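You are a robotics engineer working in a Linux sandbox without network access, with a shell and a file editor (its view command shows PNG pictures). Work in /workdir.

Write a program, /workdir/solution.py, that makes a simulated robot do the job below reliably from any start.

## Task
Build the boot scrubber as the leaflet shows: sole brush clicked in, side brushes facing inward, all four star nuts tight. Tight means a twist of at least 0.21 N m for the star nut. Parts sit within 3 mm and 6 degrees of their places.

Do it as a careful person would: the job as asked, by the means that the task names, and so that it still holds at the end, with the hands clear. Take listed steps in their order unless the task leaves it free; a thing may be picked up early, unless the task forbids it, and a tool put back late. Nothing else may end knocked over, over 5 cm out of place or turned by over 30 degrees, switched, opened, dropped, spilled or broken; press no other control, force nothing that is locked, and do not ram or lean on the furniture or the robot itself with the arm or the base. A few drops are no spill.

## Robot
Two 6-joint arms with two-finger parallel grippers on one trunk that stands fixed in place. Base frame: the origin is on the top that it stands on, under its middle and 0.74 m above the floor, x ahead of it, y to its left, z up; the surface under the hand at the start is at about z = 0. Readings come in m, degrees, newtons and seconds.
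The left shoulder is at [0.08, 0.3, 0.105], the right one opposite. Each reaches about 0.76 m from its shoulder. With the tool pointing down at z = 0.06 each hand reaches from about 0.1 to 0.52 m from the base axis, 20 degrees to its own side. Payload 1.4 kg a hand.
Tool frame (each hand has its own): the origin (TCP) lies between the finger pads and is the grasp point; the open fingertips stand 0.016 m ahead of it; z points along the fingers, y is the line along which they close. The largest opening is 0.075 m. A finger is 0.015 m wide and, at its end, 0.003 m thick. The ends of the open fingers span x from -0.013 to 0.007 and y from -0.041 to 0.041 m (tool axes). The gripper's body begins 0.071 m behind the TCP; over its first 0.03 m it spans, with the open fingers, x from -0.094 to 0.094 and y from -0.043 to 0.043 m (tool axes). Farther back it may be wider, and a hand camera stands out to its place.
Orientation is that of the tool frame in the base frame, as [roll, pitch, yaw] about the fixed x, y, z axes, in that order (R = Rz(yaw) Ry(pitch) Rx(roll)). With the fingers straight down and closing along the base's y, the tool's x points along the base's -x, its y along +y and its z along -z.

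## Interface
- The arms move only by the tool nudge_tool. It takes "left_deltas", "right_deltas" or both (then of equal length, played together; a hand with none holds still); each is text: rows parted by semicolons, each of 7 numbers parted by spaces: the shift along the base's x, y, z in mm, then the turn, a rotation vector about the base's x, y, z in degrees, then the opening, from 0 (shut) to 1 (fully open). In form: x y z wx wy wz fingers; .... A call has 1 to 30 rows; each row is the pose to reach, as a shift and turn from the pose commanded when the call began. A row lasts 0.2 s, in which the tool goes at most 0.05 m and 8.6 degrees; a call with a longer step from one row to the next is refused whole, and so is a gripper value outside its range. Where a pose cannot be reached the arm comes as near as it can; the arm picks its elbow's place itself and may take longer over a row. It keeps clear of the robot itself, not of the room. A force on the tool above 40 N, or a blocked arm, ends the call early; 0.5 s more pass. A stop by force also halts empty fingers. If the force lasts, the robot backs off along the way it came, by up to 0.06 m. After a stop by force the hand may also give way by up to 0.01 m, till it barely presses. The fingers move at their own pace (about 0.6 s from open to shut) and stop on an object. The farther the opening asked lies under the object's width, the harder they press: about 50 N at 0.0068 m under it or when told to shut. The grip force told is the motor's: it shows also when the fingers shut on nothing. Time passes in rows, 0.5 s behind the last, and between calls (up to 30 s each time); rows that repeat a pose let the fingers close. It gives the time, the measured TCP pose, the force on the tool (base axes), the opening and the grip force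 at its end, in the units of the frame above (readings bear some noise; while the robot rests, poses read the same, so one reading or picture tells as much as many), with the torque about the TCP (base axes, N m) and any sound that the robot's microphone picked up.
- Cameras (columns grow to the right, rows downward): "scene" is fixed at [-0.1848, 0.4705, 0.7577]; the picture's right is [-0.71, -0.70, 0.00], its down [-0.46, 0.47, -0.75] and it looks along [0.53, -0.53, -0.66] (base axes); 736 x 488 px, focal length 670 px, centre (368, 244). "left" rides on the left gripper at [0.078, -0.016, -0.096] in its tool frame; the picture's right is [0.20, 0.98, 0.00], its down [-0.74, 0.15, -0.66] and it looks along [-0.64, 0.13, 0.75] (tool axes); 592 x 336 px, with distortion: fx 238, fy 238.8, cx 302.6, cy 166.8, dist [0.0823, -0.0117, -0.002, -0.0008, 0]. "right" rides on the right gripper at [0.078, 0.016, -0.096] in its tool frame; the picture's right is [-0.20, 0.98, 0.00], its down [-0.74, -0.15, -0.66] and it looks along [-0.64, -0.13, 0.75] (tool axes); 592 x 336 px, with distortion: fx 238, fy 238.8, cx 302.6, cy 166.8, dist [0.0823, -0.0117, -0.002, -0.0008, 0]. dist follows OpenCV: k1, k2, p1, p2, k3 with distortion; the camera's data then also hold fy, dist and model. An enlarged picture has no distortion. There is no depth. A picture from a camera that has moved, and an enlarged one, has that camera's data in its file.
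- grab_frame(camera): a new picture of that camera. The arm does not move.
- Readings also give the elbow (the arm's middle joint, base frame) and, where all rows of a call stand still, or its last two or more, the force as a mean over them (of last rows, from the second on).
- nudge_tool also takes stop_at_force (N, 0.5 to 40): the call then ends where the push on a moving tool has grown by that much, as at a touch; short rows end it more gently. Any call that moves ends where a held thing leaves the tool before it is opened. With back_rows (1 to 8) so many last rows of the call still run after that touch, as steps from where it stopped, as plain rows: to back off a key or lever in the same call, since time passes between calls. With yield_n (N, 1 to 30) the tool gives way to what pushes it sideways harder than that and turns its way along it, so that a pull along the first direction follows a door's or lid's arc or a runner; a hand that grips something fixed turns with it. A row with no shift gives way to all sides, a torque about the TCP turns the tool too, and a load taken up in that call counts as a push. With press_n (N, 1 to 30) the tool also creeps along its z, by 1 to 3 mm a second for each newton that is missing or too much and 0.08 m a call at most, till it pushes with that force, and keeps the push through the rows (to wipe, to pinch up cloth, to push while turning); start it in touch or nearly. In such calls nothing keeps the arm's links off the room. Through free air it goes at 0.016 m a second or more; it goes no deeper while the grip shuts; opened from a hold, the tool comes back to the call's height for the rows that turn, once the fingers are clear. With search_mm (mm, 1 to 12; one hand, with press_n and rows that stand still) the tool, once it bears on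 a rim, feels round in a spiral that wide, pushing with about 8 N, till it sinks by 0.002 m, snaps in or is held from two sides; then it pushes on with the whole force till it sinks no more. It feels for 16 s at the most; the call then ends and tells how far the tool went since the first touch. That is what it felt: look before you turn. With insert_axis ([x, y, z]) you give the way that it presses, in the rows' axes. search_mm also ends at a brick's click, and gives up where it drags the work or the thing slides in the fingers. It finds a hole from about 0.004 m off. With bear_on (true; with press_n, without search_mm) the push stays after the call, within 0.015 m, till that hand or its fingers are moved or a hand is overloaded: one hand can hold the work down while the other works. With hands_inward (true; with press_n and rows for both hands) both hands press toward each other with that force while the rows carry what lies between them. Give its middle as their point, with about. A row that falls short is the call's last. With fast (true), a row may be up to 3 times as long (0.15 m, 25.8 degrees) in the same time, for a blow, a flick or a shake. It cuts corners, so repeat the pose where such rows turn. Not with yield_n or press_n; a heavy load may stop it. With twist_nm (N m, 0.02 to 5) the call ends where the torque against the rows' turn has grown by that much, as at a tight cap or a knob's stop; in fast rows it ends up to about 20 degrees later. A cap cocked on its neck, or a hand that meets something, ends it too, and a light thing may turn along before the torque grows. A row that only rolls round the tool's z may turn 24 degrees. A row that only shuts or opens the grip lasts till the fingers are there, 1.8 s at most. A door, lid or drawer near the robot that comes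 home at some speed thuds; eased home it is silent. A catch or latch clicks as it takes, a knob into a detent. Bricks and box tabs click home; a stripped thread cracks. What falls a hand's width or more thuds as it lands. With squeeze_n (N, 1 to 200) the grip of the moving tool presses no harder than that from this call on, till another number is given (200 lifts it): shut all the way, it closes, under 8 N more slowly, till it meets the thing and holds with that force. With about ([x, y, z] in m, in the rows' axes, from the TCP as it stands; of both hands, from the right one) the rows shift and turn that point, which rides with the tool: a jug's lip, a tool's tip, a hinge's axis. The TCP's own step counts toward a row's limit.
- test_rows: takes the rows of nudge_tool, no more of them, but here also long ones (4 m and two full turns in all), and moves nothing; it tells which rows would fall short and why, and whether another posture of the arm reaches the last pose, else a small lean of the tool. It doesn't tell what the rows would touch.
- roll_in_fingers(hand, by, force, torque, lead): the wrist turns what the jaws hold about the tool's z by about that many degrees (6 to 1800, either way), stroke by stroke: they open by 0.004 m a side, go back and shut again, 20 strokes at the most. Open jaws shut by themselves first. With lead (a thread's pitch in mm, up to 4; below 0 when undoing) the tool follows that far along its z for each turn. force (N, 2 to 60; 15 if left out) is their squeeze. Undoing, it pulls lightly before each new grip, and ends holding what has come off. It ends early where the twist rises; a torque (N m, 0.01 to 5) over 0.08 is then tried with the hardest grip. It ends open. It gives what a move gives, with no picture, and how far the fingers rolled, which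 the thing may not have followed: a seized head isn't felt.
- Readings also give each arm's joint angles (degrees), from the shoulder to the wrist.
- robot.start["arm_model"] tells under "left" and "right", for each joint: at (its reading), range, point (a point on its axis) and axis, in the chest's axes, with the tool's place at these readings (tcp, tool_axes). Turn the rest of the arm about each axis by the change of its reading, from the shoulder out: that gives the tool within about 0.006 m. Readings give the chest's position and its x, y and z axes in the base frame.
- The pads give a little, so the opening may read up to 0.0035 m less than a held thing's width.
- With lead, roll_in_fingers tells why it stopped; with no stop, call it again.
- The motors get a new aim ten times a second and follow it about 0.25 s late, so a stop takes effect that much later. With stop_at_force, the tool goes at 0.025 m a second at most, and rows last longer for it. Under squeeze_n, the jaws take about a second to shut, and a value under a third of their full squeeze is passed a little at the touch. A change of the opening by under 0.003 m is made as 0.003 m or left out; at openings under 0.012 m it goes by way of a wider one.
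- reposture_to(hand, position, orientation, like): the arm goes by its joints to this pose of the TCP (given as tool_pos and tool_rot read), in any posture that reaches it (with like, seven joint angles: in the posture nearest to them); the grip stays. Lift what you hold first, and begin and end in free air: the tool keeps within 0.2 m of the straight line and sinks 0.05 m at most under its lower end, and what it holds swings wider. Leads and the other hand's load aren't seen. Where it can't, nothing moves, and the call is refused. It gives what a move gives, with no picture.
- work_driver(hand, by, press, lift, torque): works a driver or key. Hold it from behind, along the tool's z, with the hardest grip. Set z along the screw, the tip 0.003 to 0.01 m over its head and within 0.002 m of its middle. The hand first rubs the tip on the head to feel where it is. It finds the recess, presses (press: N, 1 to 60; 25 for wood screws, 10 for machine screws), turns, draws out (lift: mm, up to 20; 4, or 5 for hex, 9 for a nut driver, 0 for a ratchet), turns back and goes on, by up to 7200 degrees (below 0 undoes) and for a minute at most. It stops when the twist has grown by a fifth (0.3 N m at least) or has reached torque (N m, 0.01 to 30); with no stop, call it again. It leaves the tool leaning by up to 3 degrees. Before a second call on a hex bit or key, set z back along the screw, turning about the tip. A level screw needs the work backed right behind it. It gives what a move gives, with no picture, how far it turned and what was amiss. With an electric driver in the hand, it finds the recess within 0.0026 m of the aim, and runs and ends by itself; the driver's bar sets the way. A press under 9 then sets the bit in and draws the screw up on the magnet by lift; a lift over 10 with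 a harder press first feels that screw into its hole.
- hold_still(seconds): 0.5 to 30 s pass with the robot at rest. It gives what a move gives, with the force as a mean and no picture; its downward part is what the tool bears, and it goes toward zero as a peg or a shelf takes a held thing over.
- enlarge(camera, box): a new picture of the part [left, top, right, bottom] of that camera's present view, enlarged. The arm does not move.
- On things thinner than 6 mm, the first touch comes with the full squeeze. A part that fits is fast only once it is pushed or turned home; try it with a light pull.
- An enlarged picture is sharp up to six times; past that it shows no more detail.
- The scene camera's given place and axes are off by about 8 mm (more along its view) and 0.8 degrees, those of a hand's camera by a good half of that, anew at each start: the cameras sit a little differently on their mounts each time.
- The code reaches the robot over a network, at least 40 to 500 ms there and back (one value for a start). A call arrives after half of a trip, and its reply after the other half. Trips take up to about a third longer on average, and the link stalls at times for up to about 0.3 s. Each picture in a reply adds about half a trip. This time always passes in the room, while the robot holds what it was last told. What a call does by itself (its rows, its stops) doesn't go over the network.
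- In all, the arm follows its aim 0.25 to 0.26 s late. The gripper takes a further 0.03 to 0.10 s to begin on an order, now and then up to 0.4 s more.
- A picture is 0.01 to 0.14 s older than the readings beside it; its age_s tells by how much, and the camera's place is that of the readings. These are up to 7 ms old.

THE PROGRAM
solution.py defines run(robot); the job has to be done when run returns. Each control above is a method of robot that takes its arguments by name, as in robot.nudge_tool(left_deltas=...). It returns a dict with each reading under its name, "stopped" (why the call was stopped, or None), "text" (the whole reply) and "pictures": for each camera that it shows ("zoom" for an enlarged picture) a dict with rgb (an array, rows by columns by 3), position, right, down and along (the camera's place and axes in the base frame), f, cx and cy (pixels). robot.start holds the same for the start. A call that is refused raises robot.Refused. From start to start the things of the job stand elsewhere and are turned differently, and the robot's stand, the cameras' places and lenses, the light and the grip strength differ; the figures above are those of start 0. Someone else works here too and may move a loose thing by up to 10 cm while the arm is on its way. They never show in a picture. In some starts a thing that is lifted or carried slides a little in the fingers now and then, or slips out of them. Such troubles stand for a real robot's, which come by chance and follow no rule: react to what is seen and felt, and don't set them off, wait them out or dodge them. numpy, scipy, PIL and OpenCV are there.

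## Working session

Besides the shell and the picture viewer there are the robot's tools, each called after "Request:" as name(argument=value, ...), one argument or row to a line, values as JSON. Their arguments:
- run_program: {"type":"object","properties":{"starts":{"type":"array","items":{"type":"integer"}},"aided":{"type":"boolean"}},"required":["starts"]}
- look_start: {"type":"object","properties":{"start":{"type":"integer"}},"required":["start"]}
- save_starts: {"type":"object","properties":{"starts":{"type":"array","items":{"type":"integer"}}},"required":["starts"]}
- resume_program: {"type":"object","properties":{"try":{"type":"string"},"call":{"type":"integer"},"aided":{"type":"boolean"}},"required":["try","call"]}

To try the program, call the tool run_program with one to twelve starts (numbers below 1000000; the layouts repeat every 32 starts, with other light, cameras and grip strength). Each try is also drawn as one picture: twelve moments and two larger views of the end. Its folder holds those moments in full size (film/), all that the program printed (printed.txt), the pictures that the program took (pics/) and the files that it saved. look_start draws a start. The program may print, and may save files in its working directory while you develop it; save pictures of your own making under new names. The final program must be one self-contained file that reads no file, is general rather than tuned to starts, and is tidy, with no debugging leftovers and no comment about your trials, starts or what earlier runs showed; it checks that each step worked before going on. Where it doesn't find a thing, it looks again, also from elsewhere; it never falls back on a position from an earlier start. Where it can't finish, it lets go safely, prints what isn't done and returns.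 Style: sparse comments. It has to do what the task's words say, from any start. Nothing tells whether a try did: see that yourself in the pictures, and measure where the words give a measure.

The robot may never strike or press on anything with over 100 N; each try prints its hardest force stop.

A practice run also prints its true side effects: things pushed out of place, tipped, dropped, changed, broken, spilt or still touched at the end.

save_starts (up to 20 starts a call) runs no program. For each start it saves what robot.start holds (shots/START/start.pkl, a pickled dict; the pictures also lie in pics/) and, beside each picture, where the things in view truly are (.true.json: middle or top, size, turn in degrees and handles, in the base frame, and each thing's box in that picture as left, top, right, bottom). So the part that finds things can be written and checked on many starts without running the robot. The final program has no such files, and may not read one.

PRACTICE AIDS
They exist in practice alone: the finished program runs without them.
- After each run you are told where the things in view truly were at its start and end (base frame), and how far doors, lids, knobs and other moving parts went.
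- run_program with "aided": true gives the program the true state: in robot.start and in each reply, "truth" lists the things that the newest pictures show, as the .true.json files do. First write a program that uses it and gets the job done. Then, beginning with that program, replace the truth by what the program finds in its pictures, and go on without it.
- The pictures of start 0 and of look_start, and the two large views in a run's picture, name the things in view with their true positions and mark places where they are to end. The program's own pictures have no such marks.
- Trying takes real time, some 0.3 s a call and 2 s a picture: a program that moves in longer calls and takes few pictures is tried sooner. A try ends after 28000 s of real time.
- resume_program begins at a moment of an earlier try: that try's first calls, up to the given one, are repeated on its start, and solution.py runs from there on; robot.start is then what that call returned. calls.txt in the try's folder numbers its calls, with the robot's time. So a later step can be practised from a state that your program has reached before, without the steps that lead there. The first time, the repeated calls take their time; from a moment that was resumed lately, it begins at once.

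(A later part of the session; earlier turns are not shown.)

View /workdir/runs/034_start193/film.png

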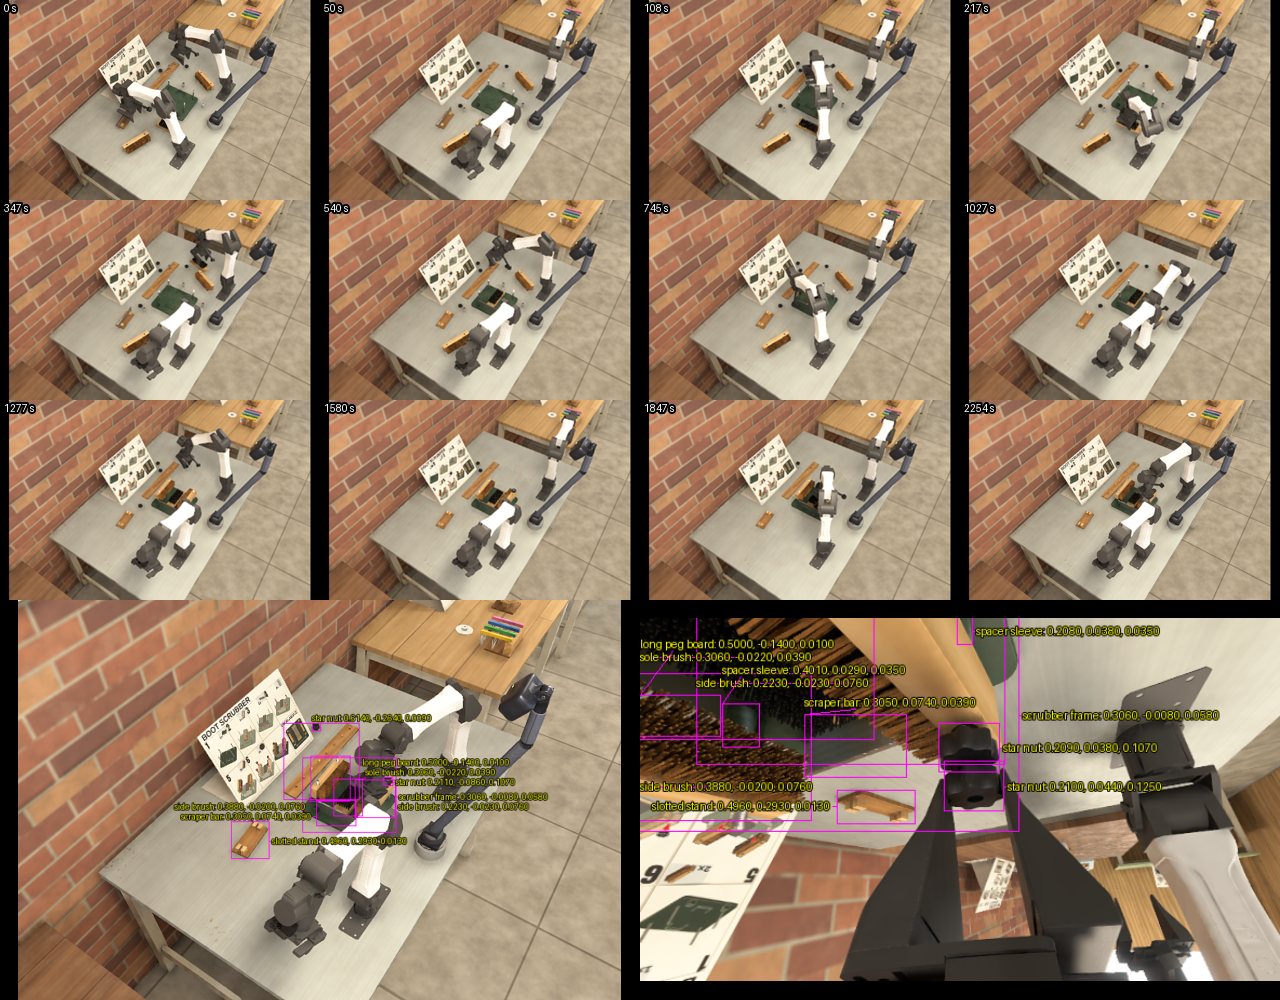

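View /workdir/runs/034_start203/film.png

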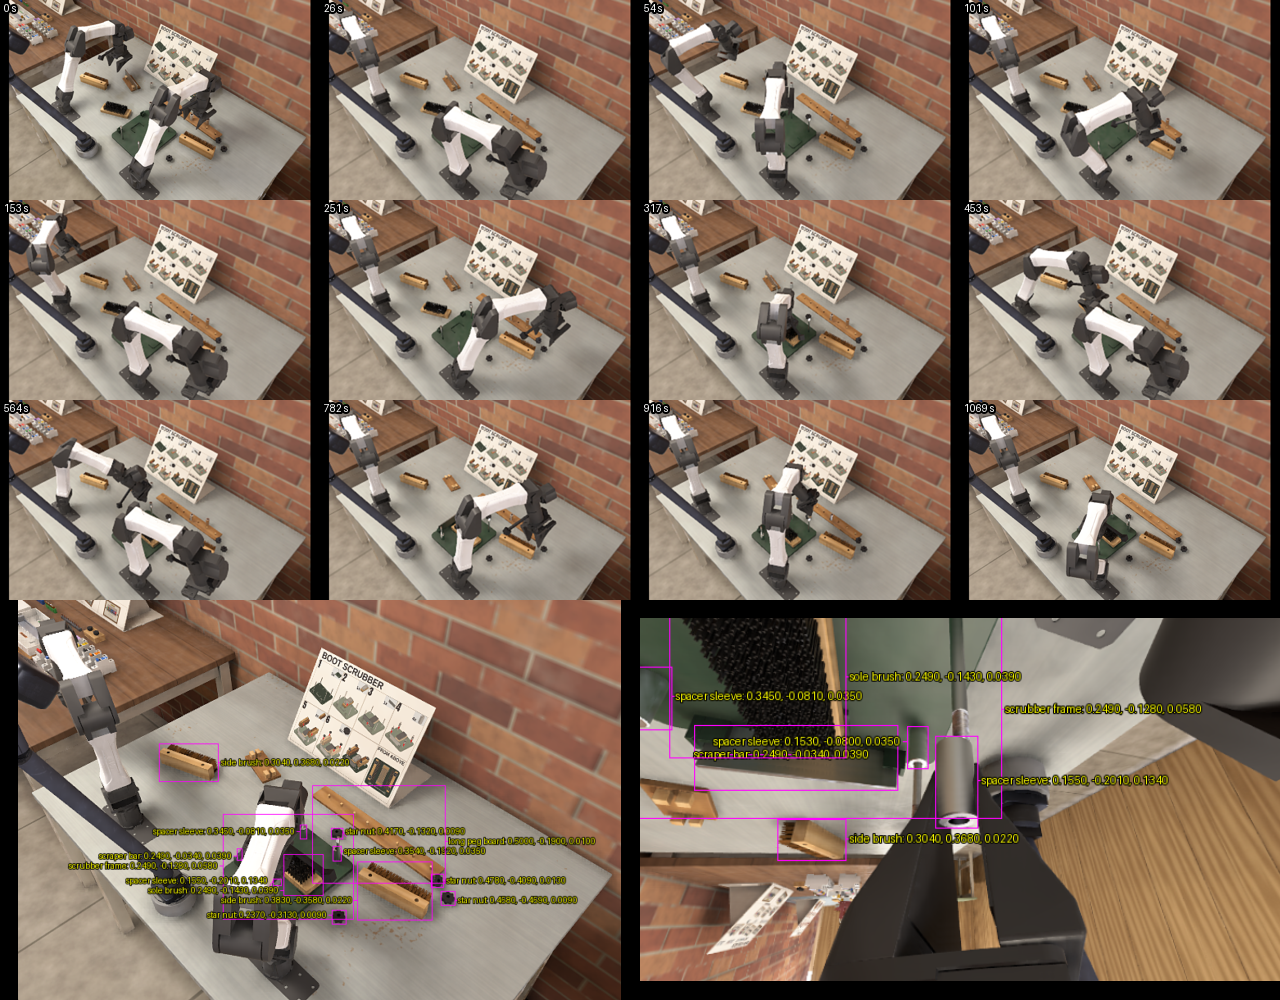

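```bash
cd /workdir && ls && wc -l src/*.py
```

```text
__pycache__
build.sh
dev
pics
runs
shots
solution.py
src
start0
   167 src/a_kin.py
   317 src/b_vis.py
   201 src/c_parts.py
   140 src/d_cal.py
   197 src/e_arm.py
   285 src/f_cell.py
   105 src/fz_tumbled.py
   518 src/g_survey.py
   262 src/h_plan.py
   424 src/i_job.py
  2616 total
```

```bash
cd /workdir && cat src/i_job.py
```

```text
# ---------------------------------------------------------------- the job

ORDER = ("sole brush", "scraper bar", "sleeve", "side brush", "nut")
PITCH = 0.00125
TORQUE = 0.3


class Gone(Failed):
    """A thing has to be looked for anew."""

    def __init__(self, thing, why="isn't where it was"):
        super().__init__("the %s %s" % (thing.kind, why))
        self.thing = thing


def spin_of(T):
    """How far a pose is turned about its z."""
    return pose(rz(yaw_of(T)))


def spins(kind):
    """Starting turns for fitting a part."""
    return np.outer((0, 0.3, -0.3) if kind == "nut" else (0,), np.eye(6)[5])


class Job(Planner):
    def sight_thing(self, view, thing, sizes):
        """Fits a part in a view, near the pose that it is thought to have."""
        args = [view], thing.shape, thing.T, spread_about(thing.T, thing.shape.middle, sizes)
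        return max((best_fit(spins(thing.kind), *args, NARROWING[k:], self.in_the_way([thing])) for k in (1, 3)), key=lambda fit: fit.support)

    def sight_loose(self, view, thing, spread):
        """Corrects a loose part's pose from a view."""
        flat = np.abs(thing.T[2, :3]).max() > 0.9999
        tilt = (0.04 if flat else 0.08) if thing.kind in ROUND else (0.005 if flat else 0.04)
        fit = self.sight_thing(view, thing, [spread, spread, 0.0015 if flat else spread / 2, tilt, tilt, 0.3 if thing.kind == "nut" else 0.05])
        if fit.support < (0.25 if len(thing.shape.cores) else 0.4):
            raise Gone(thing)
        thing.T = levelled(thing.kind, fit.T)

    def sight_held(self, arm):
        """Finds how the part sits in the fingers. Earlier pictures count too, unless it has slid between the pads."""
        thing, A = arm.held, adjoint(inv(arm.grasped))
        small = thing.kind in ROUND
        view = self.look(arm.hand, around(apply(arm.tool() @ arm.in_hand, thing.shape.middle), 0.035) if small else None)
        view.T, view.hides = inv(view.tool) @ view.T, [(shape, inv(view.tool) @ T) for shape, T in view.hides]
        spread = A @ np.diag([0.005, 0.0005, 0.006, 0.005, 0.08 if small else 0.04, 0.005]) ** 2 @ A.T
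        spread += np.diag([0.0006, 0.0006, 0, 0, 0, 0.4]) ** 2 * (thing.kind == "nut")
        args = thing.shape, arm.grasped, spread, [0.003, 0.002, 0.001, 0.001]
        best = best_fit(spins(thing.kind) + untwist(inv(arm.grasped) @ arm.in_hand), [view], *args)
        slides = [A @ [x, 0, z, 0, turn, 0] for x in (-0.005, 0, 0.005) for z in (-0.005, 0, 0.005, 0.01, 0.015) for turn in (-0.08, 0, 0.08)]
        slid = best_fit(np.array(slides) + best.x * np.eye(6)[5] * small, [view], *args)
        best = slid if slid.support > best.support + 0.03 else best
        arm.shots = [v for v in arm.shots if apart(v.tool, view.tool)[0] > 0.02][-2:] + [view]
        fit = best_fit([untwist(inv(arm.grasped) @ arm.in_hand), best.x], arm.shots, *args)
        if Fit([view], thing.shape, fit.T, [1e-5] * 6, [0.001]).support < best.support - 0.07:
            fit, arm.shots = best, [view]
        arm.in_hand = fit.T
        return fit

    def close_on(self, thing, way):
        """Grips a part; gives False if it lies so differently that the way has to be planned again."""
        arm, grip, was = way.arm, way.turn @ way.grip, thing.T
        self.acting = arm, thing.T @ grip @ way.skew
        self.travel(arm, hover(thing.kind, self.acting[1]))
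        arm.grip(way.opening)
        view = self.look(arm.hand)
        for near in self.standing([thing]):
            if near.kind in COUNT and near.seat is None and near.shape.gap(near.T, np.r_[thing.middle(), 0.07][None]) < 0.02:
                fit = self.sight_thing(view, near, [0.004, 0.004, 0.001, 0.005, 0.005, 0.02])
                near.T = levelled(near.kind, fit.T) if fit.support > 0.5 and near.kind != "board" else near.T
        for rough in (0.008, 0.003):
            if thing.kind in ROUND or rough < 0.008:
                view = self.look(arm.hand, around(thing.middle(), 0.04) if thing.kind in ROUND else None)
            self.sight_loose(view, thing, rough)
            grip = inv(spin_of(inv(was) @ thing.T)) @ way.turn @ way.grip if thing.kind in ROUND else grip
            cost, opening = self.rate_pick(arm, thing, grip, way.skew)
            G = thing.T @ grip @ way.skew
            if cost == np.inf or apart(G, self.acting[1])[0] > 0.012:
                return False
            if rough == 0.008 or apart(backed(G, 0.045), arm.aimed())[0] > 0.0025:
                if opening != arm.opening:
                    arm.grip(opening)
                arm.settle(backed(G, 0.045))
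        arm.glide(shifted(G, -UP * 0.005 * by_edges(thing.kind, grip)))
        if apart(arm.tool(), G)[0] > 0.01:
            raise Gone(thing)
        arm.trim(G)
        arm.grip(0)
        if not max(width_in(thing.kind, grip) - 0.006, 0.001) < arm.width < width_in(thing.kind, grip) + 0.005:
            raise Gone(thing)
        arm.held, arm.in_hand = thing, inv(arm.tool()) @ G @ inv(grip)
        arm.in_hand[1, 3] = inv(grip)[1, 3]
        arm.grasped, arm.shots, arm.span = arm.in_hand.copy(), [], arm.width
        return True

    def fetch(self, kind):
        if not self.loose(kind):
            self.survey_again()
            if self.free_seats(kind) and not self.loose(kind):
                raise Failed("no %s was to be found" % kind)
            return
        thing, seat, way = self.next_move(kind)
        way = way or self.roundabout(thing, seat)
        thing.goal, thing.place = seat, None
        if way is None:
            raise Gone(thing, "can't be gripped where it lies")
        self.park(self.other(way.arm))
        if not self.close_on(thing, way):
            raise Failed("the %s lies otherwise than it seemed" % kind)
        way.arm.glide(lifted(way.arm.aimed(), way.skew))
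        self.sight_held(way.arm)

    def hand_over(self, giver):
        """Passes a long part to the other hand, which takes it the right way up."""
        thing = giver.held
        q, way = self.plan_handover(giver, thing, inv(giver.in_hand), thing.goal) if thing.kind in LONG else (None, None)
        if way is None:
            return False
        self.park(way.arm)
        self.acting = giver, self.cal.tool(giver.hand, q)
        self.travel(giver, q)
        self.sight_held(giver)
        thing.T = giver.tool() @ giver.in_hand
        if not (self.close_on(thing, way) or self.close_on(thing, way)):
            raise Gone(thing)
        self.let_go(giver, thing.T, 0.024, 0.07)
        self.park(giver)
        self.sight_held(way.arm)
        return True

    def let_go(self, arm, T, wider=0.014, back=0.035):
        thing = arm.held
        arm.grip(arm.span + wider)
        thing.T, arm.held = T, None
        arm.glide(backed(arm.aimed(), back), 0.008)

    def put_down(self, arm, T):
        self.travel(arm, shifted(T, UP * 0.028) @ inv(arm.in_hand))
        self.sight_held(arm)
        arm.settle(shifted(T, UP * 0.02) @ inv(arm.in_hand), 0.003)
        arm.glide(shifted(T, -UP * 0.002) @ inv(arm.in_hand), 0.003)
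        self.let_go(arm, T)

    def set_aside(self, arm, seat=None):
        """Puts the held part on the table; with a seat, so that it can be brought there afterwards."""
        station = self.plan_detour(arm.held, seat, [Way(0, arm, np.eye(4), inv(arm.in_hand))])[1]
        if station is not None:
            self.put_down(arm, station)
        return station is not None

    def frame_seen(self, arm, doubt=False):
        """The frame's pose as a hand's camera has it now; where that shows too little, as it was known."""
        seen = self.sight_frame(self.look(arm.hand), 0.42)
        if seen is None and doubt and not self.frame_stays():
            raise Gone(self.frame)
        return self.frame.T if seen is None else seen

    def preview(self, arm, G):
        """Looks at the frame from near the tool pose G, where the held part hides least of it."""
        lens, shape, options = self.lens[arm.hand], self.outline(self.frame)[0], []
        points = apply(self.frame.T, shape.P[::7])
        for x, y in scatter(0.075, 0.025):
            q = self.raised(arm, self.cal.joints(arm.hand, shifted(G, [x, y, 0])), max(0.2 - G[2, 3], 0.02))
            if margin(q) > 1 and self.clearance(arm, q) > 0.012:
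                T = self.cal.tool(arm.hand, q)
                lens.T, lens.hides = T @ self.cal.eye(arm.hand), arm.shapes(q, arm.width)[:3] + [(arm.held.shape, T @ arm.in_hand)]
                options.append((sightliness(lens, points, [(shape, self.frame.T)]).mean() / (0.1 + np.hypot(x, y)), q))
        if options:
            self.travel(arm, best_of(options)[1])
            self.sight_held(arm)
            self.frame_seen(arm, doubt=True)

    def line_up(self, arm, place):
        """Brings the held part to rest just above its way in; gives the tool's pose with the part in its seat."""
        thing, F = arm.held, self.frame.T
        rise = UP * (ENTRY[thing.kind] + ABOVE)
        for _ in range(4):
            arm.settle(shifted(F @ place, rise) @ inv(arm.in_hand))
            F = self.frame_seen(arm)
            self.sight_held(arm)
            held = self.cal.tool(arm.hand, arm.sighted()) @ arm.in_hand
            if thing.kind in ROUND:
                place = place @ spin_of(inv(F @ place) @ held)
            d, a = apart(shifted(F @ place, rise), held)
            if d < 0.0012 and a < (1.5 if thing.kind in ROUND else 0.5) * DEG:
                break
        return F @ place @ inv(arm.in_hand), place

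    def short_of(self, arm, G):
        return arm.tool()[2, 3] - G[2, 3]

    def thread(self, arm, G, entry, lift):
        """Lowers the held part into its seat, feeling round where it catches."""
        for height in (entry - 0.01, (entry - 0.01 + lift) / 2, lift):
            low = shifted(G, UP * height)
            arm.glide(low, 0.002 if height == entry - 0.01 else 0.004)
            for size in (0.001, 0.004), (0.004, 0.008):
                if self.short_of(arm, low) > 0.0045:
                    arm.wiggle(low, *size)
            if self.short_of(arm, G) < entry - 0.02 and arm.held.kind == "sleeve" and self.short_of(arm, low) > 0.0045:
                return arm.resync()
            if self.short_of(arm, low) > 0.0045:
                raise Failed("the %s doesn't go in" % arm.held.kind)
            if height <= lift:
                return
        arm.push(low, 5)
        arm.push(low, 0)

    def snapped(self):
        sounds = " ".join(self.heard)
        return sounds.rfind("snap") > sounds.rfind("pop")

    def press(self, arm, G, forces):
        for force in forces:
            if not self.snapped():
                arm.push(G, force)
        arm.push(G, 0)

    def click_in(self, arm, G):
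        arm.glide(shifted(G, -UP * 0.004), 0.002)
        if self.short_of(arm, G) > 0.002:
            arm.wiggle(shifted(G, -UP * 0.006), 0.001, 0.004)
        self.press(arm, G, (10, 14, 18, 21))

    def press_home(self, thing):
        """Presses on the sole brush with shut fingers; if it doesn't click, it counts as loose again."""
        top = thing.T @ mm(0, 0, 46)
        options = [(self.rate(arm, [G, shifted(G, UP * 0.025)], 0, [thing]) + cost, arm, G) for arm in self.arms.values()
                   for grip, cost in grips(0, range(0, 41, 10), 0, 0, pad=14.5) for G in (top @ S @ grip for S in turns(12))]
        cost, arm, G = best_of(options, min)
        if cost == np.inf:
            raise Failed("the sole brush can't be pressed home")
        self.park(self.other(arm))
        self.travel(arm, shifted(G, UP * 0.025))
        arm.grip(0)
        arm.settle(shifted(G, UP * 0.02), 0.003)
        arm.glide(G)
        self.press(arm, G, (8, 14, 19, 24, 28, 32))
        arm.glide(shifted(G, UP * 0.025))
        arm.grip(OPEN)
        if not self.snapped():
            thing.seat, thing.checked = None, False
            raise Failed("the sole brush doesn't click in")

    def misfit(self, view, thing, F):
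        """How far a part is seen to be from its place on the frame at F."""
        thing.T = F @ thing.place
        fit = self.sight_thing(view, thing, [0.002, 0.002, 0.006, 0.02, 0.02, 0.3 if thing.kind == "nut" else 0.02])
        return np.linalg.norm(apply(fit.T, thing.shape.middle) - thing.middle()) if fit.support > 0.35 else np.inf

    def check_seated(self, arm, thing, within):
        view = self.look(arm.hand)
        F = self.sight_frame(view, 0.42)
        if self.misfit(view, thing, self.frame.T if F is None else F) > within:
            self.recheck(thing)
        thing.checked = True

    def recheck(self, thing):
        views = self.close_looks(thing.middle(), 0.04 if thing.kind in ROUND else 0.11, [thing])
        if not np.median([self.misfit(view, thing, self.frame.T) for view in views]) < 0.005:
            raise Gone(thing)
        thing.checked = True

    def deliver(self, arm):
        """Brings the held part to its seat, or else to the table or the other hand for a better grip."""
        thing, grip = arm.held, inv(arm.in_hand)
        cost, place, lift = self.best_place(arm, thing, grip, thing.goal)
        if cost > 12 and self.set_aside(arm, thing.goal) or cost == np.inf and (self.hand_over(arm) or self.set_aside(arm)):
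            return
        if cost == np.inf:
            raise Failed("the %s can't be brought to its place" % thing.kind)
        entry, G = ENTRY[thing.kind], self.frame.T @ place @ grip
        self.acting, thing.place = (arm, G), shifted(place, UP * lift * (thing.kind == "nut"))
        self.preview(arm, shifted(G, UP * (entry + ABOVE)))
        self.travel(arm, shifted(self.frame.T @ place @ inv(arm.in_hand), UP * (entry + ABOVE)))
        G, place = self.line_up(arm, place)
        if self.rate_seat(arm, thing, inv(arm.in_hand), place, lift) == np.inf and apart(grip, inv(arm.in_hand))[0] > 0.003:
            raise Failed("the %s has slid in the fingers" % thing.kind)
        if thing.kind == "sole brush":
            self.click_in(arm, G)
        else:
            self.thread(arm, G, entry, lift)
        thing.seat, thing.place = thing.goal, shifted(place, UP * lift * (thing.kind == "nut"))
        self.let_go(arm, self.frame.T @ thing.place)
        self.cal.loosen(0.0005)
        self.check_seated(arm, thing, 0.003)

    def tighten(self, nut):
        """Screws a nut down stroke by stroke, till it resists at the height of its seat."""
        arm, run = self.plan_strokes(nut.seat)
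        if arm is None:
            raise Failed("no hand can turn the nut")
        self.park(self.other(arm))
        self.acting = arm, self.frame.T @ run[0]

        def poses(F):
            return [shifted(F @ G, UP * (nut.place[2, 3] - SEATS["nut"][0][2, 3])) for G in run]

        self.travel(arm, backed(poses(self.frame.T)[0], 0.045))
        arm.grip(0.046)
        F = self.frame_seen(arm, doubt=True)
        arm.settle(backed(poses(F)[0], 0.03))
        arm.glide(poses(F)[0])
        stalls = 0
        while nut.turned < 12 and stalls < 2:
            arm.grip(0)
            if not 0.024 < arm.width < 0.034:
                raise Gone(nut)
            turned, stalled = arm.screw(poses(F), TORQUE)
            stalls = stalls + 1 if stalled and (not stalls or turned < 30 * DEG) else int(stalled)
            nut.turned += turned / (2 * np.pi)
            nut.place[2, 3] = max(nut.place[2, 3] - PITCH * turned / (2 * np.pi), SEATS["nut"][0][2, 3] + 0.0005)
            arm.grip(0.046)
            arm.resync() if stalled else None
            arm.unwind(poses(F))
        arm.glide(backed(arm.aimed(), 0.035), 0.008)
        if stalls < 2:
            raise Gone(nut)
        nut.place[2, 3] = SEATS["nut"][0][2, 3]
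        self.check_seated(arm, nut, 0.003)
        nut.tight = True

    def pending(self):
        """The next step in the leaflet's order, or None."""
        for arm in self.arms.values():
            if arm.held:
                return partial(self.deliver, arm)
        for kind in ORDER:
            for thing in [t for t in self.all_of(kind) if t.seat is not None]:
                if not thing.checked:
                    return partial(self.recheck, thing)
                if kind == "sole brush" and not self.snapped():
                    return partial(self.press_home, thing)
                if kind == "nut" and not thing.tight:
                    return partial(self.tighten, thing)
            if self.free_seats(kind):
                return partial(self.fetch, kind)

    def back_off(self, arm):
        """Gets a hand clear of whatever it touches; gives a part that has slipped."""
        arm.grip(arm.opening)
        lost = arm.held if arm.slipped() else None
        if lost:
            lost.T, arm.span, arm.held = arm.tool() @ arm.in_hand, arm.width, lost if arm.width > 0.001 else None
        if arm.held:
            kind = arm.held.kind
            clear = (SEATS[kind][0][2, 3] + ENTRY[kind] + ABOVE) * footprint(self.frame, arm.tool()[:3, 3], 0.02)
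            self.get_clear(arm, [shifted(arm.aimed(), UP * max(clear - (arm.tool() @ arm.in_hand)[2, 3], 0.01))])
        else:
            arm.grip(max(arm.opening, arm.width + 0.014))
            if min(self.clearance(arm, arm.q), self.arm_gap(arm, arm.q)) < 0.015:
                self.get_clear(arm, [backed(arm.aimed(), 0.04), shifted(arm.aimed(), UP * 0.03)])
        return lost

    def recover(self, why):
        """Takes stock after a step that went wrong."""
        gone, busy = {getattr(why, "thing", None)}, [arm for arm in self.arms.values() if arm.held]
        if self.acting:
            (arm, G), self.acting = self.acting, None
            self.mishaps.append((arm.hand, G))
            busy = [arm] + [other for other in busy if other is not arm]
        gone |= {self.back_off(arm) for arm in busy}
        if self.frame in gone or not self.frame_stays():
            for arm in self.arms.values():
                self.park(arm)
            self.follow_frame()
        for thing in gone - {None, self.frame}:
            self.search_for(thing)

    def search_for(self, thing):
        """Gives up what is known of a part's pose and finds it anew. One that fell right over its seat may be in it."""
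        for arm in self.arms.values():
            if arm.held is thing and not self.set_aside(arm):
                return
        if thing.seat is None and thing.place is not None and np.linalg.norm((self.frame.T @ thing.place - thing.T)[:2, 3]) < 0.03:
            thing.seat = thing.goal
            return self.place_frame()
        self.things.remove(thing)
        self.last_seen[thing.kind] = thing.middle()
        self.survey_again(thing.middle())

    def build(self):
        self.survey()
        trouble, setbacks = None, defaultdict(int)
        for _ in range(160):
            step = partial(self.recover, trouble) if trouble else self.pending()
            if step is None:
                return
            try:
                step()
                trouble = None
            except Exception as why:
                trouble, stage = why, tuple(self.undone())
                setbacks[stage] += 1
                if setbacks[stage] > 12:
                    raise

    def leave(self):
        """Puts down whatever is held and draws the hands back."""
        for arm in self.arms.values():
            with suppress(Failed):
                self.back_off(arm)
                if arm.held:
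                    self.set_aside(arm)
            self.park(arm)

    def undone(self):
        out = ["%d %s not in place" % (len(self.free_seats(kind)), kind) for kind in ORDER if self.free_seats(kind)]
        out += [] if self.snapped() else ["the sole brush isn't clicked in"]
        loose = 4 - sum(nut.tight for nut in self.all_of("nut"))
        return out + ["%d nut not tight" % loose] * bool(loose)


def run(robot):
    job = Job(robot)
    try:
        job.build()
    except Exception as why:
        print("Stopped:", why)
    job.leave()
    print("Not done: " + "; ".join(job.undone()) if job.undone() else "The boot scrubber is built.")
```

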